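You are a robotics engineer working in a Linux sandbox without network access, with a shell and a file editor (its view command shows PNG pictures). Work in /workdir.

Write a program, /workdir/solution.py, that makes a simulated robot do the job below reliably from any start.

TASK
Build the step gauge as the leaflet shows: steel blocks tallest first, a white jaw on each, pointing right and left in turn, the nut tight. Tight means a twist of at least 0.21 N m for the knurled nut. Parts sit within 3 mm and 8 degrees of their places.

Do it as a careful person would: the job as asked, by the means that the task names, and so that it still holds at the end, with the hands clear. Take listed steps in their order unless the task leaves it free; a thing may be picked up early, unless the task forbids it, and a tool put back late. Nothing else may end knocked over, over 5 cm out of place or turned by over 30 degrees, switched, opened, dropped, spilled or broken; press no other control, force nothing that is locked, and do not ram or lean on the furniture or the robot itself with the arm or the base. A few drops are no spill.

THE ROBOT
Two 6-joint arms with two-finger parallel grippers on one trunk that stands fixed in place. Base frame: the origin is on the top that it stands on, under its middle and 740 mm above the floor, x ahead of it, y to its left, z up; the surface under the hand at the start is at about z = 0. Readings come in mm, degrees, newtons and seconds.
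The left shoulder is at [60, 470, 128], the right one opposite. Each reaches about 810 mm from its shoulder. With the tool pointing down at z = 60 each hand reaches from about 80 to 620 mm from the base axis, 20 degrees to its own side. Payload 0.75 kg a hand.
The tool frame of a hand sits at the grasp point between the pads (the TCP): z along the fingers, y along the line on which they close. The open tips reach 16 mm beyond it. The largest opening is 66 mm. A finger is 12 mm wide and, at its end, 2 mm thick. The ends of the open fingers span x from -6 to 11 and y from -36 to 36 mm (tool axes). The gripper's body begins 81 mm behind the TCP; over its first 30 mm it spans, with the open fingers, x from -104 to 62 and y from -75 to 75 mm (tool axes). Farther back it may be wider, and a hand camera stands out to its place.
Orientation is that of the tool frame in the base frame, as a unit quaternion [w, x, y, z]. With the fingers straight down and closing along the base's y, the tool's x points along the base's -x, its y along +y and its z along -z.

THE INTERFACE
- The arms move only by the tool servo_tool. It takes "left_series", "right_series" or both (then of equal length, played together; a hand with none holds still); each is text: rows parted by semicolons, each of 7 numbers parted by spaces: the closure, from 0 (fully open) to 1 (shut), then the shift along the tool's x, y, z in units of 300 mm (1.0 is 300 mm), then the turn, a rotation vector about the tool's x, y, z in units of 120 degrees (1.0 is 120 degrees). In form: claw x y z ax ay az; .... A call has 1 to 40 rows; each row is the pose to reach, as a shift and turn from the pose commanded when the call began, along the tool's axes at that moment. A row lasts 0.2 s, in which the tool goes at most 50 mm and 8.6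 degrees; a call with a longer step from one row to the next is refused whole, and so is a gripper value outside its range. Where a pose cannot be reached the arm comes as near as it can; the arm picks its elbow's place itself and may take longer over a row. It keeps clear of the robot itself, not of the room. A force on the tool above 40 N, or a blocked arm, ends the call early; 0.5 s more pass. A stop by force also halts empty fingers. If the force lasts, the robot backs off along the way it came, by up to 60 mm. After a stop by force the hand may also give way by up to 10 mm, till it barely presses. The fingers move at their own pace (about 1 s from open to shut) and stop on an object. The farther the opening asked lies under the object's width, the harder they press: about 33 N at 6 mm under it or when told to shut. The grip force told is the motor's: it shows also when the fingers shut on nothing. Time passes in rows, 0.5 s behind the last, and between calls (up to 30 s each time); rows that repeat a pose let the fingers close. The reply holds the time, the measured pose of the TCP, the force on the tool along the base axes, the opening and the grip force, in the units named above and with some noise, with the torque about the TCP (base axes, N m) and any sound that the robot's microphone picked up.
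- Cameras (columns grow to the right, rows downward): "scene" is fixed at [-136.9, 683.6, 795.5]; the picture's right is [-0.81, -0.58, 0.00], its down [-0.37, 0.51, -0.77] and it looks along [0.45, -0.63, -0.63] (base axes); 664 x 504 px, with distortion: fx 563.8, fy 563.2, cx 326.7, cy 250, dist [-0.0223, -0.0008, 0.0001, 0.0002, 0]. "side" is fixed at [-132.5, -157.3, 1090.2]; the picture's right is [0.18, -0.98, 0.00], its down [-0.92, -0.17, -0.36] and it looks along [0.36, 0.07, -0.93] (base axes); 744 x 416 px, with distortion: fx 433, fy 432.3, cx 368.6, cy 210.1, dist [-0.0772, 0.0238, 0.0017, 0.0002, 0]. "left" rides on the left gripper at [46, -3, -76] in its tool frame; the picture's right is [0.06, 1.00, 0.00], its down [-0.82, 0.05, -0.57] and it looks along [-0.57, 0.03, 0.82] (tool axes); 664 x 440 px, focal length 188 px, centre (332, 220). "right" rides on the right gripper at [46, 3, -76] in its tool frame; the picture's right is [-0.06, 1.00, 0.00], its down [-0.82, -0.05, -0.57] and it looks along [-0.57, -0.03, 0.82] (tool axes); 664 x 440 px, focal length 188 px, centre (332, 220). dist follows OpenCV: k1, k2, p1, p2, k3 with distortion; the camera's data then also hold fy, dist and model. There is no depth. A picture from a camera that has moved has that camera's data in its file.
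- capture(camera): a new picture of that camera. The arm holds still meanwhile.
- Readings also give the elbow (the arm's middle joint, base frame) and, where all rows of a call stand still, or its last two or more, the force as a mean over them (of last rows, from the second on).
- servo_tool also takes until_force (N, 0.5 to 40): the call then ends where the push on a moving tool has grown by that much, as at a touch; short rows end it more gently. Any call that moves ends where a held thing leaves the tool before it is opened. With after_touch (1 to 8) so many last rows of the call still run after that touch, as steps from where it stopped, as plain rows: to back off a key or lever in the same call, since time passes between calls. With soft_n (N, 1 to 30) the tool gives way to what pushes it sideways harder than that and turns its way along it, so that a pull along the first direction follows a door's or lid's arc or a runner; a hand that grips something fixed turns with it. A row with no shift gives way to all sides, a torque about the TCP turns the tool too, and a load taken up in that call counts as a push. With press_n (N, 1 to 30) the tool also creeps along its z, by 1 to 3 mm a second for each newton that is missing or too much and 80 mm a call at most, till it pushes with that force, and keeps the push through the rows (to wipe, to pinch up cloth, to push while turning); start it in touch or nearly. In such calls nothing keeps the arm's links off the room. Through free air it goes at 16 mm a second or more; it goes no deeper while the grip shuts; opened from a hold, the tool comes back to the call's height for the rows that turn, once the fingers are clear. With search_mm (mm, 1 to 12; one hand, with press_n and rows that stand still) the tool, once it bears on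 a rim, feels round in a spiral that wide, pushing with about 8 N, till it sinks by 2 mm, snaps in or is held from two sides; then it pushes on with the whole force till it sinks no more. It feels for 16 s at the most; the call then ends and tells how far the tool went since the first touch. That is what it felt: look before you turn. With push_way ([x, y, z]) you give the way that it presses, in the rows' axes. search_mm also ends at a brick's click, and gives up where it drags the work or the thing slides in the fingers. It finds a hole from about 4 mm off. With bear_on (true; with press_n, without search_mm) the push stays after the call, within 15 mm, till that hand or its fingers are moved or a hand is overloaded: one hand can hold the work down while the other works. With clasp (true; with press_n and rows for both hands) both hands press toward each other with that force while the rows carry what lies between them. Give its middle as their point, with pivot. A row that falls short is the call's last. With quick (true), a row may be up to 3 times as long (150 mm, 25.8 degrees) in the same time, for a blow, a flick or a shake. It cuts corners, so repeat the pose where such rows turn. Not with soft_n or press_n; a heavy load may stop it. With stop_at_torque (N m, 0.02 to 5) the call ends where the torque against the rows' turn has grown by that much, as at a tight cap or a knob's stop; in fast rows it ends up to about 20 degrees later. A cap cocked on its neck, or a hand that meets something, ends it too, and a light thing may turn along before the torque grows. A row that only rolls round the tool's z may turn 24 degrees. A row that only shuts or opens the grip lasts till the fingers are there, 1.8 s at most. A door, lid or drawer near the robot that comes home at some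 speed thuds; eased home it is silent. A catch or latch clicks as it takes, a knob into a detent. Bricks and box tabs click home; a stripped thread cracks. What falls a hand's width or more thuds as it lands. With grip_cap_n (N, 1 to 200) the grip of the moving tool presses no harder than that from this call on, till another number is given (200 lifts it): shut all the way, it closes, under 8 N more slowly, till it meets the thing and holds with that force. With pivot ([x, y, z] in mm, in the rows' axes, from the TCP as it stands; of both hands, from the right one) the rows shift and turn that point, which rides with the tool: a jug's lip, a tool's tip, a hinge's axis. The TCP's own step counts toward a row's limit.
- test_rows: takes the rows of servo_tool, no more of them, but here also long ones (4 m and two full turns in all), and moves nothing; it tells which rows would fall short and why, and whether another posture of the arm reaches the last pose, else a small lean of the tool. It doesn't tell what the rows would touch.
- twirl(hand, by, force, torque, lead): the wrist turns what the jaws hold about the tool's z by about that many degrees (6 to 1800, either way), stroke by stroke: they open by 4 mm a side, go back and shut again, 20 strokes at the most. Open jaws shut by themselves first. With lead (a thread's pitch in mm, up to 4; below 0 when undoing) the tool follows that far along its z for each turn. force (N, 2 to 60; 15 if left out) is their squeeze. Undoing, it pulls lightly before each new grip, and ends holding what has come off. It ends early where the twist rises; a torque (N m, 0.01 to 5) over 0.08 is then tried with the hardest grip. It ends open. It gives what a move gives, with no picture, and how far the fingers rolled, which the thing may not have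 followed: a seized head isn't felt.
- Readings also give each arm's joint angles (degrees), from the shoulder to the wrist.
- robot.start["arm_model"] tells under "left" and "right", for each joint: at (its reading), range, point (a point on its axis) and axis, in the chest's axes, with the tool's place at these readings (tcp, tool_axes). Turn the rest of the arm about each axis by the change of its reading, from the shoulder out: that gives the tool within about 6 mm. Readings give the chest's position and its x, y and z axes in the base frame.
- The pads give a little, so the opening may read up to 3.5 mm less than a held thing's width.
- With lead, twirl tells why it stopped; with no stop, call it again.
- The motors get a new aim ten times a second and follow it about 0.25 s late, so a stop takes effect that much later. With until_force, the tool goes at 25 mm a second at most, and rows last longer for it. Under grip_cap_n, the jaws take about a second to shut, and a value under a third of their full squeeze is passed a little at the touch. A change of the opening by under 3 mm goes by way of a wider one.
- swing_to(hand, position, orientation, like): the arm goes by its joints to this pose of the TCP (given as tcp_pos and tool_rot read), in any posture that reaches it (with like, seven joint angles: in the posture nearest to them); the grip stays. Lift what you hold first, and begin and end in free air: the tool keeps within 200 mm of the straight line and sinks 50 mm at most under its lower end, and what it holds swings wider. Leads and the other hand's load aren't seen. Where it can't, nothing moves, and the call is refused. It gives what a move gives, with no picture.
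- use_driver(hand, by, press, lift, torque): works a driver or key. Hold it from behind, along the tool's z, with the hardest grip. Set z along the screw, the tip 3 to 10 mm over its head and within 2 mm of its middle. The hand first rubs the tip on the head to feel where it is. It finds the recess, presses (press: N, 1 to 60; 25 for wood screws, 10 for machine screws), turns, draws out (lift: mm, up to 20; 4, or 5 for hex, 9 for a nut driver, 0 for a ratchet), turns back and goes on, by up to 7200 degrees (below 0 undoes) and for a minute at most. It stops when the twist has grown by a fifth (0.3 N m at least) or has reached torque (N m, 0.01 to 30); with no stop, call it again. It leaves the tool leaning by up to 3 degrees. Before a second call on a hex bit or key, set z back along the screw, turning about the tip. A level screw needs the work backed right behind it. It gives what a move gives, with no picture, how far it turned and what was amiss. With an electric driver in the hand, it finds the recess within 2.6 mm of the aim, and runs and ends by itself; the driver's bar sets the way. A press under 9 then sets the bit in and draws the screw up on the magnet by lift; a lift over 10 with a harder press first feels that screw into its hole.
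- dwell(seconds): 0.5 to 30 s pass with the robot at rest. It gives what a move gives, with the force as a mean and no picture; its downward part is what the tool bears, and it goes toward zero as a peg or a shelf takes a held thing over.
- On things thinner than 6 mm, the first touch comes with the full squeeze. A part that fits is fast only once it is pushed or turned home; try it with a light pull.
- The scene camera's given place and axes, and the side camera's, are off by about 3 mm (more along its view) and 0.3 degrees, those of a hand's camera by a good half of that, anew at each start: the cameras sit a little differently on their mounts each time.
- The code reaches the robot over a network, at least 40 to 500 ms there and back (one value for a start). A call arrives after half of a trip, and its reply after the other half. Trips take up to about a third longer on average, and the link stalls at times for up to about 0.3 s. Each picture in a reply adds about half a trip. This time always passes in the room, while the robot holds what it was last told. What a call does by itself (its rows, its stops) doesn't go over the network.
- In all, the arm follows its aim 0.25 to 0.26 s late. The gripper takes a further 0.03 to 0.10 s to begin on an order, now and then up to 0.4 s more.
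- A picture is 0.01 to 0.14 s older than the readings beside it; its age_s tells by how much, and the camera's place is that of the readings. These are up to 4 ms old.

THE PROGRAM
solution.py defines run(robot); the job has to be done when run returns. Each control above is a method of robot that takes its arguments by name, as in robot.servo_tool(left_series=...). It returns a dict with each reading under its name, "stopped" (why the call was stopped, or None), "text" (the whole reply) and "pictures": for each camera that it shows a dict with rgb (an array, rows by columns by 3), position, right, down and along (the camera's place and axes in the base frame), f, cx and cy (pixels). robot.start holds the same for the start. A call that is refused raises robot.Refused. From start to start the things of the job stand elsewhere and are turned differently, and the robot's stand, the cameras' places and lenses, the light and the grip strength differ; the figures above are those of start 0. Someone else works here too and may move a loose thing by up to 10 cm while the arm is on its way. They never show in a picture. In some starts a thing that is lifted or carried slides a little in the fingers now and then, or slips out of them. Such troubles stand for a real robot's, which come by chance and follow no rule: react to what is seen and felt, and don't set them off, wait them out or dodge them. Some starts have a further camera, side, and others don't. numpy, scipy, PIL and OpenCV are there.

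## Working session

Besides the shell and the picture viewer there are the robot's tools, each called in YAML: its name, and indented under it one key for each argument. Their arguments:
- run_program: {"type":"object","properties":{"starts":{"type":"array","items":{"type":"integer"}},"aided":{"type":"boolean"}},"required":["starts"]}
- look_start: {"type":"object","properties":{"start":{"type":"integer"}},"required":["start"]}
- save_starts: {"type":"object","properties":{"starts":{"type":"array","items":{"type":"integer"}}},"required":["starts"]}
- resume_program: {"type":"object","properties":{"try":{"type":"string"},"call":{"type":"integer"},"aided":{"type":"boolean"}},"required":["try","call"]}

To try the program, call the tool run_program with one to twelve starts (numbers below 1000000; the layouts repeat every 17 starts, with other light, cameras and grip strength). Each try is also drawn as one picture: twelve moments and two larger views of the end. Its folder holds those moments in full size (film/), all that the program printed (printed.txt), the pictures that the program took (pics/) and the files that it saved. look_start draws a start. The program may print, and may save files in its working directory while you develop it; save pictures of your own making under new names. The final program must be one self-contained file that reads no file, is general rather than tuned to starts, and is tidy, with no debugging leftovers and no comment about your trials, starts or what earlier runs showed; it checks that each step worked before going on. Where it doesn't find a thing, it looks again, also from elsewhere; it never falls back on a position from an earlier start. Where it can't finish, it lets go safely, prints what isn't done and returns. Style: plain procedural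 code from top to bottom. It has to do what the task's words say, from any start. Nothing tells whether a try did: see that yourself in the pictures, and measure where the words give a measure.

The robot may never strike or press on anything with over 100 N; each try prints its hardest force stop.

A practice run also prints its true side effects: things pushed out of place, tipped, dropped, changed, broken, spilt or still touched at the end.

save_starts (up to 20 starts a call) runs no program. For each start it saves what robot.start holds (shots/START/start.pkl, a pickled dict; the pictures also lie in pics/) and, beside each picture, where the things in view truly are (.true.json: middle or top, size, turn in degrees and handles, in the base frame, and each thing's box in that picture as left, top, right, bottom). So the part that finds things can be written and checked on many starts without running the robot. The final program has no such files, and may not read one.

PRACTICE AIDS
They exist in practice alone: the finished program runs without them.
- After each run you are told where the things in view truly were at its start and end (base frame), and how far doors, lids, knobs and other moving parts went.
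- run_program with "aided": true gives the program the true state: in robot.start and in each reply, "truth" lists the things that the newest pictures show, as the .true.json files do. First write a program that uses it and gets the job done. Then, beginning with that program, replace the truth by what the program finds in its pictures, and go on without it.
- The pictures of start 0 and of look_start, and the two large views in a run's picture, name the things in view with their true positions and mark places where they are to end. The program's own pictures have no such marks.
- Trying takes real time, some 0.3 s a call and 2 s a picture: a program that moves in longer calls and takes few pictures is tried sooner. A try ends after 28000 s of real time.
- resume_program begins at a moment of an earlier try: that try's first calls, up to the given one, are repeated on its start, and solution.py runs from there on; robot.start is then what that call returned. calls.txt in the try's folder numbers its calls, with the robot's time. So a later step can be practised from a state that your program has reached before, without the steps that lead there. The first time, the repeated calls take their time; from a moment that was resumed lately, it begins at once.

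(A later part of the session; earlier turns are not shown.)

```bash
cd /workdir; cat src/p1_geom.py src/p2_arm.py
```

```text
"""Build the step gauge: four blocks and four jaws on the rod in turn, then the nut.

Lengths are in mm and angles in degrees; a pose is a 4 x 4 matrix in the base frame.
Things are located by fitting their known edges to the pictures.
"""
import itertools
from types import SimpleNamespace as Record

import cv2
import numpy as np
from scipy.optimize import least_squares, linear_sum_assignment
from scipy.spatial import ConvexHull


class Trouble(Exception):
    """A step did not work."""


# ---------------------------------------------------------------- poses

def frame(place=(0, 0, 0), turn=(0, 0, 0)):
    pose = np.eye(4)
    pose[:3, :3] = cv2.Rodrigues(np.radians(np.array(turn, float)))[0]
    pose[:3, 3] = place
    return pose


def shift(x, y, z):
    return frame((x, y, z))


def about_x(angle):
    return frame(turn=(angle, 0, 0))


def about_y(angle):
    return frame(turn=(0, angle, 0))


def about_z(angle):
    return frame(turn=(0, 0, angle))


def inverse(pose):
    back = np.eye(4)
    back[:3, :3] = pose[:3, :3].T
    back[:3, 3] = -pose[:3, 3] @ pose[:3, :3]
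    return back


def carry(pose, points):
    return np.asarray(points) @ pose[:3, :3].T + pose[:3, 3]


def turn_of(pose):
    return np.degrees(cv2.Rodrigues(pose[:3, :3])[0].ravel())


def heading(vector):
    return np.degrees(np.arctan2(vector[1], vector[0]))


def lean_of(pose):
    """Angle between the pose's z axis and straight up."""
    return np.degrees(np.arccos(np.clip(pose[2, 2], -1, 1)))


def turned(pose, turn, pivot):
    return frame(pivot, turn) @ frame(-np.asarray(pivot, float)) @ pose


def between(first, last, share):
    step = inverse(first) @ last
    return first @ frame(step[:3, 3] * share, turn_of(step) * share)


def norm(vectors):
    return np.linalg.norm(vectors, axis=-1)


def grid(*axes):
    return np.array(list(itertools.product(*axes)), float)


# ---------------------------------------------------------------- shapes
# A shape has short edge pieces (middle and half span), upright cylinders whose
# outline depends on the view, convex solids that hide edges, and boxes to keep clear of.

def line(start, end, pieces):
    start, end = np.array(start, float), np.array(end, float)
    middles = start + np.outer((np.arange(pieces) + 0.5) / pieces, end - start)
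    return np.hstack([middles, np.tile((end - start) / pieces / 2, (pieces, 1))])


def ring(radius, z, pieces):
    angle = np.arange(pieces) * 2 * np.pi / pieces
    cos, sin, half = np.cos(angle), np.sin(angle), 2 * radius / pieces
    return np.stack([radius * cos, radius * sin, z + 0 * cos, -half * sin, half * cos, 0 * cos], 1)


def box_edges(low, high, pieces):
    corner = grid(*zip(low, high))
    return np.vstack([line(corner[i], corner[i | bit], count)
                      for bit, count in zip((4, 2, 1), pieces) for i in range(8) if not i & bit])


def solid(points):
    planes = ConvexHull(np.array(points, float)).equations
    return planes[np.unique(planes.round(3), axis=0, return_index=True)[1]]


def box_solid(low, high):
    return solid(grid(*zip(low, high)))


def round_solid(radius, low, high):
    return solid(np.vstack([ring(radius, low, 16), ring(radius, high, 16)])[:, :3])


def placed(planes, pose):
    return planes @ inverse(pose)


def make_shape(name, edges, solids, boxes, posts=()):
    low, high = np.min([b[0] for b in boxes], 0), np.max([b[1] for b in boxes], 0)
    return Record(name=name, edges=np.vstack(edges), solids=solids, boxes=boxes, posts=posts,
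                  low=low, high=high, middle=(low + high) / 2, height=high[2])


def drilled_box(name, low, high, pieces, mouth):
    edges = [box_edges(low, high, pieces), ring(mouth, 0, 10), ring(mouth, high[2], 10)]
    return make_shape(name, edges, [box_solid(low, high)], [(low, high)])


PLATE_TOP, STACK_FOOT, REST_TOP, ROD_TOP = 20, 22, 144.6, 156


def base_shape():
    """The rod stands on the origin, the backrest behind it at +y; right is +x."""
    plate = (-60, -37.5, 0), (60, 37.5, PLATE_TOP)
    side = [(12.6, PLATE_TOP), (22.5, PLATE_TOP), (22.5, REST_TOP), (15.3, REST_TOP), (12.6, 137)]
    edges = [box_edges((-60, -37.5, 0.5), plate[1], (14, 9, 2)), ring(2.2, ROD_TOP, 8), ring(3, 143.5, 8)]
    for x in (-11, 11):
        for k, pieces in enumerate((2, 14, 2, 1, 14)):
            edges.append(line((x, *side[k]), (x, *side[(k + 1) % 5]), pieces))
    edges += [line((-11, *side[k]), (11, *side[k]), 5) for k in (2, 3)]
    solids = [box_solid(*plate), solid([(x, *p) for x in (-11, 11) for p in side]),
              round_solid(3, PLATE_TOP, ROD_TOP - 1)]
    boxes = [plate, ((-13, 12.6, 0), (13, 23, REST_TOP)), ((-5, -3, 0), (5, 12, ROD_TOP))]
    return make_shape("base", edges, solids, boxes, [(3, PLATE_TOP, 143, 14), (3, 143, 155, 4)])


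BASE = base_shape()
BLOCKS = [drilled_box(f"{h} mm block", (-12, -12, 0), (12, 12, h), (6, 6, h // 4), 5)
          for h in (30, 24, 18, 12)]
JAW = drilled_box("jaw", (-12, -12, 0), (56, 12, 10), (14, 6, 2), 4.4)
NUT = make_shape("nut", [ring(14, 18, 20), ring(14, 6, 20), ring(9, 0, 12), ring(3.5, 18, 8)],
                 [round_solid(14, 6, 18), round_solid(9, 0, 6.5)],
                 [((-13, -13, 0), (13, 13, 18))], [(14, 6, 18, 3), (9, 0, 6, 2)])

BLOCK_BOARD = make_shape("block board", [box_edges((-75, -70, 0), (75, 70, 12), (15, 14, 2))],
                         [box_solid((-75, -70, 0), (75, 70, 12))], [((-75, -70, 0), (75, 70, 12))])
JAW_BOARD_BOXES = [((-55, -100, 0), (55, 100, 8)), ((-30, -96, 8), (-22, 96, 16)), ((22, -96, 8), (30, 96, 16))]
JAW_BOARD = make_shape("jaw board", [box_edges(*box, (pieces, 16, 1)) for box, pieces in zip(JAW_BOARD_BOXES, (12, 1, 1))],
                       [box_solid(*box) for box in JAW_BOARD_BOXES], JAW_BOARD_BOXES)


def leaflet_shape():
    """A card on a foot plate; it faces -y and leans back by 30 degrees."""
    card = [(-210, -96.5, 0), (210, -96.5, 0), (210, 56, 265), (-210, 56, 265)]
    foot = [(-210, 96.5, 0), (210, 96.5, 0)]
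    edges = [line(card[k - 1], card[k], 24) for k in range(4)] + [line(card[k], foot[k], 12) for k in (0, 1)]
    boxes = [((-210, -97 + 0.577 * z, 0), (210, 97, z + 22)) for z in range(0, 250, 22)]
    return make_shape("leaflet", edges, [solid(card + foot)], boxes)


LEAFLET = leaflet_shape()


# ---------------------------------------------------------------- arms
# The six joints: turn, shoulder, elbow, forearm roll, wrist bend, wrist roll.

UPPER_ARM, FOREARM, HAND, ELBOW_SKEW = 305.94, 300.0, 200.0, 11.31
JOINT_LOW = np.array([-150, -95, 27, -100, 12, -166])
JOINT_HIGH = np.array([150, 64, 156, 100, 121, 166])
FRICTION = np.array([0.12, 0.62, 0.33, 0.08, 0.1, 0.15])  # first guess of each joint's dead band
STIFFNESS = np.array([70, 220, 230, 18, 60, 10])  # N m per radian
WIDEST = 66.0
CRUISE = 290  # at this height the fingers clear everything on the table
DOWN = about_y(180)


def links(arm, joints):
    """Poses of the elbow, the wrist and the tool."""
    elbow = (frame(arm.shoulder, (0, 0, joints[0])) @ about_y(joints[1] + ELBOW_SKEW)
             @ frame((0, 0, UPPER_ARM), (0, joints[2] - ELBOW_SKEW, 0)))
    wrist = elbow @ frame((0, 0, FOREARM), (0, 0, joints[3])) @ about_y(joints[4])
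    return elbow, wrist, wrist @ frame((0, 0, HAND), (0, 0, joints[5]))


def tool_at(arm, joints):
    return links(arm, joints)[2]


def joints_for(arm, pose):
    wrist = pose[:3, 3] - HAND * pose[:3, 2] - arm.shoulder
    span = norm(wrist)
    slope = np.degrees(np.arctan2(np.hypot(wrist[0], wrist[1]), wrist[2]))
    upper, fore = (slope + sign * np.degrees(np.arccos(min(1, (a * a + span * span - b * b) / (2 * a * span))))
                   for sign, a, b in ((-1, UPPER_ARM, FOREARM), (1, FOREARM, UPPER_ARM)))
    rest = (about_y(-fore) @ about_z(-heading(wrist)) @ pose)[:3, :3]
    return np.array([heading(wrist), upper - ELBOW_SKEW, fore - upper + ELBOW_SKEW, heading(rest[:, 2]),
                     lean_of(rest), heading((-rest[2, 0], rest[2, 1]))])


def elbow_room(joints):
    """How much farther the upper arm may lean back and out to the side, where a wall can stand."""
    turn, shoulder = np.radians(joints[:2])
    return 96 - abs(np.sin(turn)) * (20 * np.cos(shoulder) - 320 * np.sin(shoulder)) - 35 * abs(np.cos(turn))


def joint_room(joints):
    return min((joints - JOINT_LOW).min(), (JOINT_HIGH - joints).min(), elbow_room(joints))


def make_arm(robot, name):
    start = robot.start
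    shoulder = np.add(start["chest position"], start["arm_model"][name]["point"][1]).round()
    arm = Record(robot=robot, name=name, shoulder=shoulder, offsets=np.zeros(6), opening=WIDEST,
                 friction=FRICTION, camera=None, load=None, hold=None)
    note(arm, start)
    arm.goal = arm.read
    arm.home = joints_for(arm, shift(340, shoulder[1], CRUISE) @ DOWN)
    return arm


def note(arm, reply):
    """Take in the readings of a reply."""
    w, *axis = reply[arm.name + "_tool_rot"]
    angle = 2 * np.degrees(np.arctan2(norm(axis), w))
    arm.read_pose = frame(reply[arm.name + "_tcp_pos"], np.array(axis) * angle / max(norm(axis), 1e-9))
    arm.read = joints_for(arm, arm.read_pose)
    arm.width = reply[arm.name + "_gripper_width"]
    arm.reply = reply
    extra=[l for l in reply['text'].split('\n') if not l.startswith(('t:','left_','right_','chest')) and 'joints allow' not in l and l.strip()] #DEV
    if any(l not in SEEN for l in extra): log('TEXT',reply['t'],[l for l in extra if l not in SEEN]); SEEN.update(l for l in extra if 'so far' in l) #DEV


def joints_now(arm):
    return arm.read + arm.offsets


def tool_now(arm):
    return tool_at(arm, joints_now(arm))


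def aim_for(arm, read):
    """The pose to command so that the arm, sagging at the shoulder, comes to these readings."""
    return tool_at(arm, read - [0, 0.4 + 1.3 * np.sin(np.radians(read[1] + ELBOW_SKEW)), 0.3, 0, 0, 0])


def send(arm, start, aims, **options):
    """Play the aims as rows; start is the pose commanded before."""
    while aims:
        steps = (inverse(start) @ aim for aim in aims[:40])
        steps = list(itertools.takewhile(lambda step: norm(turn_of(step)) < 165, steps))
        rows = [[1 - arm.opening / WIDEST, *(s[:3, 3] / 300), *(turn_of(s) / 120)] for s in steps]
        text = ";".join(" ".join(f"{value:.5f}" for value in row) for row in rows)
        note(arm, arm.robot.servo_tool(**{arm.name + "_series": text}, **options))
        if arm.reply["stopped"]:
            if not options: log('STOP',arm.name,arm.reply['t'],arm.reply['stopped'],arm.reply[arm.name+'_tcp_pos'],arm.read.round(),arm.reply[arm.name+'_force']) #DEV
            arm.goal = arm.read
            return False
        start, aims = aims[len(steps) - 1], aims[len(steps):]
    return True


def follow(arm, path, pace=30, free=True, **options):
    """Move through true joint angles, leading each joint by its dead band and easing off at the end.

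    In free air the move counts from where the arm is, which removes its last error;
    in touch it counts from the last goal, so that no push builds up unseen."""
    first = arm.read if free else arm.goal
    here, aims = first, []
    for there in path:
        there = there - arm.offsets
        step = inverse(tool_at(arm, here)) @ tool_at(arm, there)
        swing = there - here
        count = int(max(norm(step[:3, 3]) / pace, norm(turn_of(step)) / 6.5, np.abs(swing).max() / 6.5,
                        np.abs(swing[:3]).max() / 2.5)) + 1
        lead = arm.friction * np.clip(swing / 0.06, -1, 1)
        aims += [aim_for(arm, here + swing * (k + 1) / count + lead) for k in range(count)]
        here = there
    aims += [aims[-1], aims[-1], aim_for(arm, here)]
    rows, last = [], aim_for(arm, first)
    for aim in aims:
        step = inverse(last) @ aim
        count = int(max(norm(step[:3, 3]) / 48, norm(turn_of(step)) / 8.3)) + 1
        rows += [between(last, aim, (k + 1) / count) for k in range(count)]
        last = aim
    arm.goal = here
    done = send(arm, aim_for(arm, first), rows, **options)
    if done and free and np.abs(here - first).max() < 12:
        short = np.clip((here - arm.read) * np.sign(swing), -0.3, 0.3) * (np.abs(swing) > 0.15)
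        arm.friction = np.clip(arm.friction + 0.2 * short, 0.2 * FRICTION, 1.6 * FRICTION)
    return done


def straight(arm, goal, pace=30, free=True, **options):
    """Move the tool in a straight line."""
    start = tool_at(arm, (arm.read if free else arm.goal) + arm.offsets)
    count = int(norm(goal[:3, 3] - start[:3, 3]) / 20) + 1
    path = [joints_for(arm, between(start, goal, (k + 1) / count)) for k in range(count)]
    if np.abs(np.diff([joints_now(arm)] + path, axis=0)).max() > 90:
        raise Trouble(f"the {arm.name} arm cannot move straight to where it is needed")
    return follow(arm, path, pace, free, **options)


def settle(arm, goal, within=0.6, tries=3):
    """Bring the tool onto a nearby pose in free air."""
    for _ in range(tries):
        miss = inverse(goal) @ tool_now(arm)
        if norm(miss[:3, 3]) < within and norm(turn_of(miss)) < within:
            break
        straight(arm, goal, pace=12)


def set_fingers(arm, opening, **options):
    arm.opening = opening
    send(arm, np.eye(4), [np.eye(4)] * 3, **options)
```

```bash
cd /workdir; cat src/p3_see.py src/p4_plan.py
```

```text
# ---------------------------------------------------------------- pictures

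FINGER = [solid([(x, side * y, z) for x, z, thick in ((-3, 17.5, 3.5), (11, 17.5, 3.5), (-17, -60, 24),
                                                      (29, -45, 24), (29, -64, 24))
                 for y in (-1, thick)]) for side in (-1, 1)]


def tone_of(light):
    """Edges are placed in linear light, but weighed on this evener scale."""
    return 3.6 * light ** 0.227


def make_shot(picture):
    axes = np.array([picture["right"], picture["down"], picture["along"]], float).T
    u, _, v = np.linalg.svd(axes)
    pose = frame(picture["position"])
    pose[:3, :3] = u @ v
    light = cv2.GaussianBlur(((picture["rgb"].astype(np.float32) + 10) / 265) ** 2.2, (0, 0), 0.6)
    return Record(pose=pose, focal=np.array([picture["f"], picture.get("fy", picture["f"])]),
                  centre=np.array([picture["cx"], picture["cy"]]) - 0.5, lens=picture.get("dist"),
                  rgb=picture["rgb"], light=light, tone=tone_of(light), blind=[], edge_maps=None, materials=None)


def look(arm):
    """A picture from the hand, placed by the calibrated arm; the fingers are masked."""
    shot = make_shot(arm.robot.capture(camera=arm.name)["pictures"][arm.name])
    if arm.camera is None:
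        arm.camera = inverse(arm.read_pose) @ shot.pose
        arm.told = arm.camera
    arm.read_pose = shot.pose @ inverse(arm.told)
    arm.read = joints_for(arm, arm.read_pose)
    shot.arm, shot.read, shot.width = arm, arm.read, arm.width
    place_shot(shot)
    return shot


def place_shot(shot):
    shot.tool = tool_at(shot.arm, shot.read + shot.arm.offsets)
    shot.pose = shot.tool @ shot.arm.camera
    shot.blind = [placed(finger, shot.tool @ shift(0, side * shot.width / 2, 0))
                  for finger, side in zip(FINGER, (-1, 1))]


def project(shot, points):
    local = (points - shot.pose[:3, 3]) @ shot.pose[:3, :3]
    flat = local[..., :2] / np.maximum(local[..., 2:], 1.0)
    if shot.lens is not None:
        k1, k2, p1, p2, k3 = shot.lens
        x, y = flat[..., :1], flat[..., 1:]
        r2 = np.minimum(x * x + y * y, 2)
        flat = flat * (1 + k1 * r2 + k2 * r2 ** 2 + k3 * r2 ** 3) + np.concatenate(
            [2 * p1 * x * y + p2 * (r2 + 2 * x * x), p1 * (r2 + 2 * y * y) + 2 * p2 * x * y], -1)
    return flat * shot.focal + shot.centre


def hidden(points, eye, planes, shrink=0.0):
    """Which points have the convex solid between them and the eye."""
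    a = points @ planes[:, :3].T + (planes[:, 3] + shrink)
    b = planes[:, :3] @ eye + planes[:, 3] + shrink
    share = a / (a - b + 1e-9)
    enter = np.where(a > 0, np.where(b > 0, 2, share), 0).max(1)
    leave = np.where((b > 0) & (a <= 0), share, 1).min(1)
    return enter < leave


def in_view(shot, points, others=()):
    pixels = project(shot, points)
    seen = ((pixels > 2) & (pixels < np.array(shot.tone.shape[1::-1]) - 3)).all(1)
    for planes in shot.blind + list(others):
        seen &= ~hidden(points, shot.pose[:3, 3], planes)
    return seen


def solids_of(things):
    return [placed(planes, thing.pose) for thing in things for planes in thing.shape.solids]


def outline(shot, shape, pose, others=()):
    """Middles and half spans of the shape's edge pieces that this picture shows."""
    eye = carry(inverse(pose), shot.pose[:3, 3])
    edges = [shape.edges]
    for radius, low, high, pieces in shape.posts:
        spread = np.arccos(min(1, radius / np.hypot(eye[0], eye[1])))
        for angle in np.arctan2(eye[1], eye[0]) + np.array([spread, -spread]):
            x, y = radius * np.cos(angle), radius * np.sin(angle)
            edges.append(line((x, y, low), (x, y, high), pieces))
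    edges = np.vstack(edges)
    for planes in shape.solids:
        edges = edges[~hidden(edges[:, :3], eye, planes, 0.3)]
    points = carry(pose, edges[:, :3])
    seen = in_view(shot, points, others)
    return points[seen], edges[seen, 3:] @ pose[:3, :3].T


def match_edges(shot, points, spans, nudge, reach):
    """For each edge piece: its normal, the distance to the picture's edge, and the trust in it."""
    pixels = project(shot, points)
    along = project(shot, points + spans) - pixels
    length = norm(along) + 1e-9
    normal = np.stack([-along[:, 1], along[:, 0]], 1) / length[:, None]
    limit = max(2, np.ceil(2 * reach)) + 1
    steps = np.arange(-limit, limit + 0.1, 0.5)
    probes = ((pixels + nudge)[:, None, None] + steps[None, :, None, None] * normal[:, None, None]
              + np.array([-0.7, 0, 0.7])[None, None, :, None] * along[:, None, None])
    lights = cv2.remap(shot.light, probes.reshape(len(points), -1, 2).astype(np.float32), None,
                       cv2.INTER_LINEAR, borderMode=cv2.BORDER_REPLICATE)
    lights = lights.reshape(len(points), len(steps), 3, 3).mean(2)
    slope, tones = norm(lights[:, 2:] - lights[:, :-2]), tone_of(lights)
    before, here, after = slope[:, :-2], slope[:, 1:-1], slope[:, 2:]
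    is_peak = (here > before) & (here >= after)
    places = steps[2:-2] + 0.25 * is_peak * (before - after) / np.minimum(before - 2 * here + after, -1e-9)
    peak = norm(tones[:, 3:-1] - tones[:, 1:-3])
    near = np.exp(-0.5 * (places / reach) ** 2) * is_peak
    best = (np.arange(len(points)), (near * (peak + 0.1) * peak ** 2 / (peak ** 2 + 0.01)).argmax(1))
    trust = near[best] * peak[best] ** 2 / (peak[best] ** 2 + 0.004)
    return pixels, normal, places[best], trust, np.minimum(1, length / 1.5)


def fit(shots, shape, guess, turn_slack, slack, start=None, axes=np.eye(4), others=(), pivot=None,
        reaches=(3, 2.5, 2, 1.5, 1, 1)):
    """Fit a shape's edges to the pictures; gives the pose and the share of edges found.

    The slacks tell how far the pose may lie from the guess, about and along the given axes.
    With several pictures each may also be nudged by a pixel or two."""
    pose = guess if start is None else start
    pivot = shape.middle if pivot is None else pivot
    axes = axes[:3, :3]
    nudges = np.zeros((len(shots), 2))
    stiffness = 1 / np.concatenate([np.broadcast_to(turn_slack, 3), np.broadcast_to(slack, 3),
                                    np.full(nudges.size, 1.2 if len(shots) > 1 else 1e-3)]) ** 2
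    score = 0.0
    for reach in reaches:
        middle, blocks = carry(pose, pivot), []
        for k, shot in enumerate(shots):
            points, spans = outline(shot, shape, pose, others)
            if len(points) < 4:
                continue
            pixels, normal, miss, trust, size = match_edges(shot, points, spans, nudges[k], reach)
            gain = ((project(shot, points + 0.1 * np.eye(3)[:, None]) - pixels) * normal).sum(2).T * 10
            rows = np.zeros((len(points), len(stiffness)))
            rows[:, :3] = np.radians(np.cross(points - middle, gain)) @ axes
            rows[:, 3:6] = gain @ axes
            rows[:, 6 + 2 * k:8 + 2 * k] = normal
            blocks.append((rows, miss, trust, size))
        if not blocks:
            return guess, 0.0
        rows, miss, trust, size = (np.concatenate(part) for part in zip(*blocks))
        drift = np.concatenate([turn_of(pose @ inverse(guess)) @ axes,
                                (middle - carry(guess, pivot)) @ axes, nudges.ravel()])
        step = np.zeros(len(stiffness))
        for spread in (1.5, 0.7, 0.4):
            weighed = rows.T * (3 * trust * size / (1 + ((miss - rows @ step) / (spread * reach)) ** 2))
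            step = np.linalg.solve(weighed @ rows + np.diag(stiffness), weighed @ miss - stiffness * drift)
        pose = frame(axes @ step[3:6]) @ turned(pose, axes @ step[:3], middle)
        nudges += step[6:].reshape(-1, 2)
        score = (trust * size).sum() / (size.sum() + 3)
    return pose, score


def support(shots, shape, pose, others=()):
    """Edges found less edges missed: a fair measure between poses that show different numbers of edges."""
    total = 0.0
    for shot in shots:
        points, spans = outline(shot, shape, pose, others)
        if len(points):
            *_, trust, size = match_edges(shot, points, spans, 0, 1)
            total += size @ (trust - 0.3)
    return total


def edge_maps(shot):
    """Edge strength for eight directions, smeared a little."""
    if shot.edge_maps is None:
        dx, dy = (cv2.Sobel(shot.tone, cv2.CV_32F, *order, scale=0.125) for order in ((1, 0), (0, 1)))
        across = [norm(dx * np.float32(np.cos(a)) + dy * np.float32(np.sin(a))) for a in np.arange(8) * np.pi / 8]
        clean = [np.maximum(across[k - 4] - across[k], 0) for k in range(8)]
        shot.edge_maps = np.array([cv2.GaussianBlur(e * e / (e * e + 0.01), (0, 0), 1.0) for e in clean])
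    return shot.edge_maps


def scan(shots, shape, pose, moves, others=()):
    """The best of many small moves of a pose, by the edges that it then lies on."""
    total, count, middle = np.zeros(len(moves)), 3, carry(pose, shape.middle)
    for shot in shots:
        points, spans = outline(shot, shape, pose, others)
        maps, pixels = edge_maps(shot), project(shot, points)
        along = project(shot, points + spans) - pixels
        way = np.round(heading(along.T) / 22.5).astype(int) % 8
        at = np.round(pixels[:, None] + project(shot, middle + moves) - project(shot, middle)).astype(int)
        size = np.minimum(1, norm(along) / 1.5)
        total += size @ maps[way[:, None], at[..., 1].clip(0, maps.shape[1] - 1), at[..., 0].clip(0, maps.shape[2] - 1)]
        count += size.sum()
    return frame(moves[total.argmax()]) @ pose, total.max() / count


def table_moves(radius, step):
    steps = np.arange(-radius, radius + 0.1, step)
    return grid(steps, steps, [0])


def best_few(results, count):
    return sorted(results, key=lambda result: -result[1])[:count]


# ---------------------------------------------------------------- keeping clear

def box_points(low, high, step=14):
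    points = grid(*(np.linspace(a, b, int((b - a) / step) + 2) for a, b in zip(low, high)))
    return points[((points == low) | (points == high)).any(1)]


HAND_POINTS = np.vstack([box_points(*box) for box in (
    ((-15, -75, -112), (15, 75, -81)), ((-35, -45, -108), (-15, 45, -98)), ((-104, -26, -140), (-55, 26, -106)),
    ((15, -9, -90), (62, 9, -68)))] + [box_points((-38, -32, -235), (28, 32, -112), 20)])
FINGER_POINTS = np.array([(x, y, z) for z in (15.5, 12, 8, 2, -6, -16, -28, -40, -52, -66, -80)
                          for x in np.linspace(max(-25, 0.34 * (z - 20)), min(27, 0.28 * (48 - z)), 4)
                          for y in (0, min(21, 2 + 0.3 * (15.5 - z)))])
FOREARM_POINTS = box_points((-32, -38, 60), (32, 38, FOREARM + 25), 24)


def finger_points(opening):
    one = FINGER_POINTS + (0, opening / 2, 0)
    return np.vstack([one, one * (1, -1, 1)])


def gaps(points, thing):
    """Distance of each point from a thing's boxes; below 0 inside."""
    local = carry(inverse(thing.pose), points)
    outs = [np.maximum(low - local, local - high) for low, high in thing.shape.boxes]
    return np.min([norm(np.maximum(out, 0)) + np.minimum(out.max(1), 0) for out in outs], 0)


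def distance(points, things):
    """Least distance of the points from the things and from the table."""
    least = points[:, 2].min()
    low, high = points.min(0), points.max(0)
    for thing in things:
        if max((thing.low - high).max(), (low - thing.high).max()) < max(least, 0):
            least = min(least, gaps(points, thing).min())
    return least


def make_thing(shape, pose):
    thing = Record(shape=shape)
    move_thing(thing, pose)
    return thing


def move_thing(thing, pose):
    corners = carry(pose, grid(*zip(thing.shape.low, thing.shape.high)))
    thing.pose, thing.low, thing.high, thing.middle = pose, corners.min(0), corners.max(0), corners.mean(0)


def body_room(arm, joints, things):
    """Free room round the gripper's body and the forearm."""
    elbow, _, tool = links(arm, joints)
    return distance(np.vstack([carry(tool, HAND_POINTS), carry(elbow, FOREARM_POINTS)]), things)


def free_room(arm, joints, things, opening, cargo=None):
    """Free room round the whole hand, with the points of what it carries."""
    points = finger_points(opening) if cargo is None else np.vstack([finger_points(opening), cargo])
    return min(body_room(arm, joints, things), distance(carry(tool_at(arm, joints), points), things))


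def cargo_points(shape, hold):
    return carry(hold, box_points(shape.low, shape.high, 10))


def lifted(arm, joints):
    """The joints themselves, then poses above them, drawn in toward the shoulder if need be."""
    pose = tool_at(arm, joints)
    inward = (arm.shoulder - pose[:3, 3]) * (1, 1, 0)
    inward /= norm(inward)
    poses = [frame(inward * pull + (0, 0, lift)) @ pose
             for lift, pull in ((30, 0), (30, 40), (70, 0), (70, 70), (130, 0), (130, -50), (130, 110),
                                (200, 0), (200, -70), (200, 80), (200, 180), (20, 120), (60, 200))]
    stops = [joints_for(arm, p) for p in poses if p[2, 3] < 340]
    return [joints] + [s for s in stops if joint_room(s) > 0 and abs(s[5] - joints[5]) < 90]


def travel(arm, goal, things):
    """Go to a pose by the shortest way that keeps clear of the things."""
    first, last = joints_now(arm), joints_for(arm, goal)
    cargo = None if arm.load is None else cargo_points(arm.load, arm.hold)
    opening = max(arm.opening, arm.width)
    known = {}

    def room(joints):
        return min(free_room(arm, joints, things, opening, cargo), 25 + elbow_room(joints))

    def length(a, b):
        return np.abs(b - a) @ (9, 9, 6, 3, 3, 1.2)

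    def leg(a, b):
        key = a.tobytes() + b.tobytes()
        if key not in known:
            known[key] = 0
            for share in np.linspace(0, 1, int(length(a, b) / 22) + 3)[1:]:
                joints = a + share * (b - a)
                wanted = min(25, *(start + 0.08 * length(joints, end) - 3 for end, start in ends))
                known[key] = min(known[key], room(joints) - wanted)
                if known[key] < -12:
                    break
        return known[key]

    ends = [(first, room(first)), (last, room(last))]
    ways = [[first, a, b, last] for a in lifted(arm, first) for b in lifted(arm, last)]
    ways += [[first, a, arm.home, b, last] for _, a, b, _ in ways]
    ways.sort(key=lambda way: sum(map(length, way, way[1:])))
    best, best_lack = None, -12
    for way in ways:
        lack = 0
        for a, b in zip(way, way[1:]):
            if lack > best_lack and a is not b:
                lack = min(lack, leg(a, b))
        if lack > best_lack:
            best, best_lack = way, lack
        if lack == 0:
            break
    if best is None:
        raise Trouble(f"no clear way for the {arm.name} arm")
    for a, b in zip(best, best[1:]):
        if a is not b and not follow(arm, [b]):
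            raise Trouble(f"the {arm.name} arm was stopped on its way")
    settle(arm, goal, within=3, tries=2)


def fixture(name, pose, *boxes):
    return make_thing(make_shape(name, [np.zeros((0, 6))], [box_solid(*box) for box in boxes], boxes), pose)


def make_cell(robot):
    """All that is known: the robot's own frame, and a space to keep out of till the things in it are found."""
    arms = [make_arm(robot, name) for name in ("left", "right")]
    foot = [((-x, -y, 0), (x, y, 88)) for x, y in ((112, 28), (100, 58), (82, 82), (58, 100), (28, 112))]
    column = ((-40, -40, 0), (40, 40, 190))
    own = [fixture("mast", np.eye(4), ((-60, -40, 0), (52, 40, 70)), ((-85, -55, 0), (30, 55, 130)),
                   ((-130, -40, 130), (5, 40, 700)))]
    own += [fixture("pedestal", frame(arm.shoulder * (1, 1, 0)), column, *foot) for arm in arms]
    unseen = fixture("unseen", np.eye(4), ((0, -350, 0), (800, 350, 200)), ((400, -560, 0), (800, 560, 265)))
    return Record(robot=robot, arms=arms, frame=own, walls=[], leaflet=unseen, base=unseen, boards=[],
                  parts=[], built=[], failed=[], mapped=False, surveys=0)


def obstacles(cell, but=None):
    things = cell.frame + cell.walls + cell.boards + [cell.leaflet, cell.base] + cell.built + cell.parts
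    return [thing for thing in things if thing is not but]


def move_base(cell, pose):
    for part in cell.built:
        move_thing(part, pose @ inverse(cell.base.pose) @ part.pose)
    cell.base = make_thing(BASE, pose)


def park(cell, arm):
    if np.abs(joints_now(arm) - arm.home).max() > 6:
        travel(arm, tool_at(arm, arm.home), obstacles(cell))


def go(cell, arm, goal, more=()):
    """Travel to a pose, with the other arm out of the way."""
    for other in cell.arms:
        if other is not arm:
            park(cell, other)
    travel(arm, goal, obstacles(cell) + list(more))


def viewpoints(arm, target, span, leans, things, margin):
    """Tool poses, in reach and clear of things, from which the target lies straight ahead of the camera."""
    side, poses = heading(arm.shoulder - target), []
    for way, lean, roll in grid((0, -45, 45, -90, 90), leans, (0, -50, 50, -100, 100)):
        pose = (frame(target, (0, 0, side + way)) @ about_y(lean) @ about_z(180 + roll - way) @ DOWN
                @ shift(-46, 0, 76 - span))
        joints = joints_for(arm, pose)
        if joint_room(joints) > 8 and free_room(arm, joints, things, WIDEST) > margin:
            poses.append(pose)
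    return poses


def spread_out(arm, poses, count):
    """A few of the poses, as different as can be, in the order of the wrist's roll."""
    joints = np.array([joints_for(arm, pose) for pose in poses]).reshape(-1, 6) * (2, 1, 1, 1.5, 1.5, 0.5)
    chosen = [0][:len(poses)]
    while len(chosen) < min(count, len(poses)):
        chosen.append(norm(joints[:, None] - joints[chosen]).min(1).argmax())
    return [poses[k] for k in sorted(chosen, key=lambda k: joints[k, 5])]
```

```bash
cd /workdir; cat src/p5_cal.py src/p6_a_survey.py
```

```text
# ---------------------------------------------------------------- calibration

FINGER_OUTLINE = [((9.1, 15.1), (-1.2, 15.3), 3), ((-1.2, 15.3), (-13.1, -55.3), 14),
                  ((4.7, -6.5), (-5.1, -57.3), 10), ((4.7, -6.5), (15.8, -47.6), 6), ((9.1, 15.1), (27.4, -42.8), 10)]
OPEN_FINGERS = make_shape("fingers", [line((a[0], y, a[1]), (b[0], y, b[1]), pieces) for y in (-33, 33)
                                      for a, b, pieces in FINGER_OUTLINE], [], [((-1, -33, -30), (9, 33, 15))])


def camera_by_fingers(arm, shots):
    """Where the camera sits on the hand, from how it sees the open fingers."""
    views = [Record(**{**vars(shot), "pose": arm.told, "blind": []}) for shot in shots]
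    lens = arm.told[:3, 3]
    fits = [fit([view], OPEN_FINGERS, np.eye(4), 0.2, 3, start=frame(move), pivot=lens, reaches=(5, 4, 3, 2, 1.5, 1, 1))
            for view in views for move in grid((-1.5, 1.5), (-1.5, 1.5), (-2, 2))]
    good = [pose for pose, score in fits if score > 0.9 * best_few(fits, 1)[0][1]]
    return inverse(frame(np.median([p[:3, 3] for p in good], 0), np.median([turn_of(p) for p in good], 0))) @ arm.told


def sight_base(shot, guess, others=(), radius=40):
    """The base as a hand's picture shows it, when the hand's pose is known only roughly."""
    leans = (-5, -2.5, 0, 2.5, 5) if radius > 20 else (-1.5, 0, 1.5)
    moves = table_moves(radius, 2.5)
    found = [scan([shot], BASE, turned(guess, turn, guess[:3, 3]), moves, others)
             for turn in grid(leans, leans, (-6, -2, 2, 6) if radius > 20 else (-2, 0, 2))]
    return best_few([fit([shot], BASE, pose, 6, 15, others=others, reaches=(4, 3, 3, 2, 2, 1.5, 1, 1))
                     for pose, _ in best_few(found, 8)], 1)[0]


def adjust(arms, views, anchor):
    """Find the joints' offsets and the base's pose that agree with all views of the base."""
    def base_pose(values):
        return shift(*values[:2], 0) @ anchor @ about_z(values[2])

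    def misses(values):
        offsets = dict(zip((arm.name for arm in arms), values[3:].reshape(-1, 6)))
        result = [values / np.concatenate([(6, 6, 2)] + [(3, 0.7, 0.7, 4, 3, 3)] * len(arms))]
        for view in views:
            arm = view.shot.arm
            camera = tool_at(arm, view.shot.read + offsets[arm.name]) @ arm.camera
            miss = inverse(base_pose(values)) @ camera @ view.seen
            result += [turn_of(miss) / 0.4, (carry(miss, BASE.middle) - BASE.middle) / 1.6]
        return np.concatenate(result)

    rough = least_squares(misses, np.zeros(3 + 6 * len(arms)), loss="soft_l1").x
    values = least_squares(misses, rough, loss="cauchy", f_scale=2).x
    for arm, offsets in zip(arms, values[3:].reshape(-1, 6)):
        arm.offsets = offsets
    return base_pose(values), norm(misses(values)[len(values):].reshape(-1, 6))


def calibrate(cell):
    """Each hand looks at the base from several sides; the arms' errors follow from that."""
    anchor, views = cell.base.pose, []
    for arm in cell.arms:
        goals = viewpoints(arm, carry(anchor, (0, 5, 55)), 250, (20, 32, 45), obstacles(cell), 45)
        if len(goals) < 3:
            raise Trouble(f"the {arm.name} hand cannot look at the base")
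        set_fingers(arm, WIDEST)
        shots = []
        for goal in spread_out(arm, goals, 5):
            go(cell, arm, goal)
            shots.append(look(arm))
        arm.camera = camera_by_fingers(arm, shots[:3])
        for shot in shots:
            place_shot(shot)
            pose, score = sight_base(shot, anchor, solids_of(cell.built))
            views.append(Record(shot=shot, seen=inverse(shot.pose) @ pose, score=score))
    pose, misses = adjust(cell.arms, [view for view in views if view.score > 0.5], anchor)
    for view in views:
        place_shot(view.shot)
        again, score = sight_base(view.shot, pose, solids_of(cell.built), radius=10)
        if score > view.score - 0.03:
            view.seen, view.score = inverse(view.shot.pose) @ again, score
    log('cal',np.array([v.score for v in views])) #DEV
    views = [view for view in views if view.score > 0.5]
    pose, misses = adjust(cell.arms, views, anchor)
    log('  miss',misses.round(1),'moved',(pose-anchor)[:2,3],*[a.offsets.round(1) for a in cell.arms]) #DEV
    if any(sum(view.shot.arm is arm and miss < 5 for view, miss in zip(views, misses)) < 3 for arm in cell.arms):
        for arm in cell.arms:
            arm.offsets = np.zeros(6)
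        raise Trouble("the views of the base do not agree")
    move_base(cell, pose)


# ---------------------------------------------------------------- surveying the table

def rise_home(cell):
    for arm in cell.arms:
        tool = tool_now(arm)
        follow(arm, [joints_for(arm, shift(0, 0, max(0, CRUISE - tool[2, 3])) @ tool)])
        follow(arm, [arm.home])


def survey(cell):
    """Pictures of the whole table from high above, each time from other places."""
    shots, (swing, stretch) = [], ((0, 0), (-9, 25), (8, 10))[cell.surveys % 3]
    cell.surveys += 1
    for arm in cell.arms:
        park(cell, arm)
        set_fingers(arm, WIDEST)
        inward = -np.sign(arm.shoulder[1])
        for turn, reach, lean, roll in ((10, 290, 0, 90), (25, 420, 10, 0), (48, 470, 15, 0), (70, 410, 10, 0),
                                        (50, 295, 0, 0), (92, 290, 0, -90)):
            go(cell, arm, frame(arm.shoulder * (1, 1, 0), (0, 0, inward * (turn + swing)))
               @ frame((reach + stretch, 0, CRUISE + 10), (0, -lean, 0)) @ about_z(inward * roll) @ DOWN)
            shots.append(look(arm))
        park(cell, arm)
    return shots


def fixed_shots(robot):
    return [make_shot(robot.capture(camera=name)["pictures"][name])
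            for name in ("scene", "side") if name in robot.start["pictures"]]


MAP_STEP = 3
MAP_X, MAP_Y = np.arange(-120, 780, MAP_STEP), np.arange(-570, 571, MAP_STEP)
MAP_POINTS = grid(MAP_X, MAP_Y, [0])
TABLE, WOOD, BRASS, PALE, DARK, ELSE = range(6)
# Red and blue against green, in logarithms and as they differ from the table's top.
TINTS = np.array([(0, 0), (0.55, -0.13), (0.5, -0.57), (0.28, 0.21)], np.float32)


def materials(shot):
    """What each pixel shows, by its colour beside the table's."""
    if shot.materials is None:
        red, green, blue = np.log(shot.rgb.astype(np.float32) + 10).transpose(2, 0, 1)
        colour = cv2.GaussianBlur(np.dstack([red - green, blue - green, green]), (0, 0), 0.7)
        points = MAP_POINTS[(MAP_POINTS[:, 0] > -30) & (MAP_POINTS[:, 0] < 560)][::37]
        column, row = project(shot, points[facing(shot, points)]).astype(int).T
        samples = colour[row, column]
        colour -= np.median(samples[samples[:, 0] < np.percentile(samples[:, 0], 10) + 0.1], 0)
        apart = norm(colour[:, :, None, :2] - TINTS)
        shot.materials = np.where(apart.min(2) > 0.35, ELSE, apart.argmin(2))
        shot.materials[(shot.materials == PALE) & (colour[..., 2] < -0.15)] = DARK
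    return shot.materials


def facing(shot, points):
    """Which points a picture shows at a useful angle."""
    rays = points - shot.pose[:3, 3]
    good = rays @ getattr(shot, "tool", shot.pose)[:3, 2] > 0.57 * norm(rays)
    good[good] = in_view(shot, points[good])
    return good


def overhead(shots, height, others=()):
    """For each material, a map of the share of pictures that show it at this height.

    Near pictures count most, and where they show one of the other solids they don't count."""
    points = MAP_POINTS + (0, 0, height)
    votes = np.zeros((len(points), ELSE + 1), np.float32)
    for shot in shots:
        eye, seen = shot.pose[:3, 3], np.flatnonzero(facing(shot, points))
        for planes in others:
            seen = seen[~hidden(eye + (points[seen] - eye) * eye[2] / (eye[2] - height), eye, planes, -5)]
        column, row = project(shot, points[seen]).round().astype(int).T
        votes[seen, materials(shot)[row, column]] += (400 / norm(points[seen] - eye)) ** 6
    total = votes.sum(1).reshape(len(MAP_X), -1)
    return votes.T.reshape(-1, *total.shape) / (total + 1e-9)


def rectangle_fits(field, length, width, rim):
    """For each place of a map, how well a rectangle stands out there from its rim, and at which angle."""
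    reach = int((np.hypot(length, width) / 2 + 2 * rim) / MAP_STEP)
    offsets = grid(*[np.arange(-reach, reach + 1) * MAP_STEP] * 2, [0])
    angles, responses = np.arange(0, 90 if length == width else 180, min(15, 600 // length + 2)), []
    for angle in angles:
        out = (np.abs(carry(about_z(-angle), offsets)[:, :2]) - (length / 2, width / 2)).max(1)
        inner, outer = out < 0, (out > 0.2 * rim) & (out < rim)
        kernel = (inner / inner.sum() - outer / outer.sum()).reshape(2 * reach + 1, -1)
        responses.append(cv2.filter2D(field.astype(np.float32), -1, kernel, borderType=cv2.BORDER_CONSTANT))
    return np.max(responses, 0).ravel(), angles[np.argmax(responses, 0).ravel()]


def rectangles(field, length, width, rim, count=1):
    """The poses and strengths of the best rectangles of this size in a map."""
    response, angles = rectangle_fits(field, length, width, rim)
    found = []
    for _ in range(count):
        k = response.argmax()
        found.append((frame(MAP_POINTS[k], (0, 0, angles[k])), response[k]))
        response[norm(MAP_POINTS - MAP_POINTS[k]) < width] = -1
    return found


def fit_flat(shots, shape, guess, radius, others=()):
    """Fit a thing that stands on the table, from a rough guess."""
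    found = [scan(shots, shape, guess @ about_z(angle), table_moves(radius, 2), others) for angle in range(-6, 7, 2)]
    return best_few([fit(shots, shape, pose, (0.3, 0.3, 4), (8, 8, 2), others=others)
                     for pose, _ in best_few(found, 2)], 1)[0]


def flat(pose):
    return frame((*pose[:2, 3], 0), (0, 0, heading(pose[:, 0])))


def clear_of(things, margin):
    """A map that is true farther than the margin from the things."""
    return np.all([gaps(MAP_POINTS, thing) > margin for thing in things], 0).reshape(len(MAP_X), -1)


def find_leaflet(cell, shots):
    shares = overhead(shots, 0)
    pose, _ = rectangles(shares[PALE] - shares[TABLE] - shares[WOOD], 420, 193, 30)[0]
    pose = pose if pose[:3, 1] @ pose[:3, 3] > 0 else pose @ about_z(180)
    fitted, score = fit_flat(shots_of(shots, pose[:3, 3]), LEAFLET, pose, 14)
    log('leaflet %.2f'%score,pose[:2,3],fitted[:2,3].round(),round(heading(fitted[:,0]))) #DEV
    cell.leaflet = make_thing(LEAFLET, flat(fitted) if score > 0.5 else pose)
    back = cell.leaflet.high[0]
    cell.walls = [fixture("wall", np.eye(4), box) for box in (
        ((back, -700, 0), (back + 99, 700, 800)), ((-200, -700, 0), (800, -565, 800)), ((-200, 565, 0), (800, 700, 800)))]


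def find_base(cell, shots):
    """Find the dark plate in the hands' pictures, then its edges in the fixed cameras' too."""
    shares = overhead(shots, PLATE_TOP - 5)
    field = (shares[DARK] - 0.5 * shares[TABLE]) * clear_of(cell.frame + [cell.leaflet], 15)
    guess, strength = rectangles(field, 120, 75, 25)[0]
    near = sorted(shots, key=lambda shot: norm(shot.pose[:3, 3] - guess[:3, 3]))[:4]
    views = fixed_shots(cell.robot) + near
    ways = [[fit_flat([view], BASE, guess @ about_z(flip), 30) for view in views] for flip in (0, 180)]
    fits = max(ways, key=lambda way: sum(support([view], BASE, pose) for view, (pose, _) in zip(views, way)))
    log('base %.2f'%strength,[round(sum(support([view], BASE, pose) for view, (pose, _) in zip(views, way))) for way in ways],np.array([f[1] for f in fits])) #DEV
    good = [pose for pose, score in fits if score > 0.55]
    if strength < 0.6 or len(good) < 2:
        raise Trouble("the base is not to be seen")
    moves = [inverse(good[0]) @ pose for pose in good]
    middle = frame(np.median([move[:3, 3] for move in moves], 0), np.median([turn_of(move) for move in moves], 0))
    move_base(cell, flat(good[0] @ middle))


def find_boards(cell, shots):
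    shares = overhead(shots, 10)
    field = (shares[WOOD] - shares[TABLE]) * clear_of(cell.frame + [cell.leaflet], 0)
    cell.boards = []
    for shape in (JAW_BOARD, BLOCK_BOARD):
        pose, strength = rectangles(field, *2 * shape.high[:2], 15)[0]
        if strength > 0.9:
            guesses = [pose, pose @ about_z(90)] if shape is BLOCK_BOARD else [pose]
            pose, score = best_few([fit_flat(shots_of(shots, pose[:3, 3]), shape, guess, 8) for guess in guesses], 1)[0]
            log(shape.name,'%.2f %.2f'%(strength,score)) #DEV
            cell.boards.append(make_thing(shape, flat(pose)))


def shots_of(shots, point, count=3):
    """The nearest pictures that show a point."""
    showing = [shot for shot in shots if facing(shot, np.array([point]))[0]]
    return sorted(showing, key=lambda shot: norm(shot.pose[:3, 3] - point))[:count]


def patch_map(cell, shots):
    """For each place of the map, how much it looks like the middle of a loose part."""
    others = solids_of([cell.frame[0], cell.leaflet] + cell.built)
    responses = []
    for height in (9, 19, 30, 41):
        shares = overhead(shots, height, others)
        responses += [rectangle_fits(shares[PALE] + 1.2 * shares[BRASS], 18, 18, 12)[0],
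                      1.2 * rectangle_fits(shares[PALE], 62, 18, 12)[0] * (height < 25)]
    within = (np.abs(MAP_POINTS[:, :2] - (250, 0)) < (320, 490)).all(1)
    return np.max(responses, 0) * within * clear_of(cell.frame + [cell.leaflet], 8).ravel()
```

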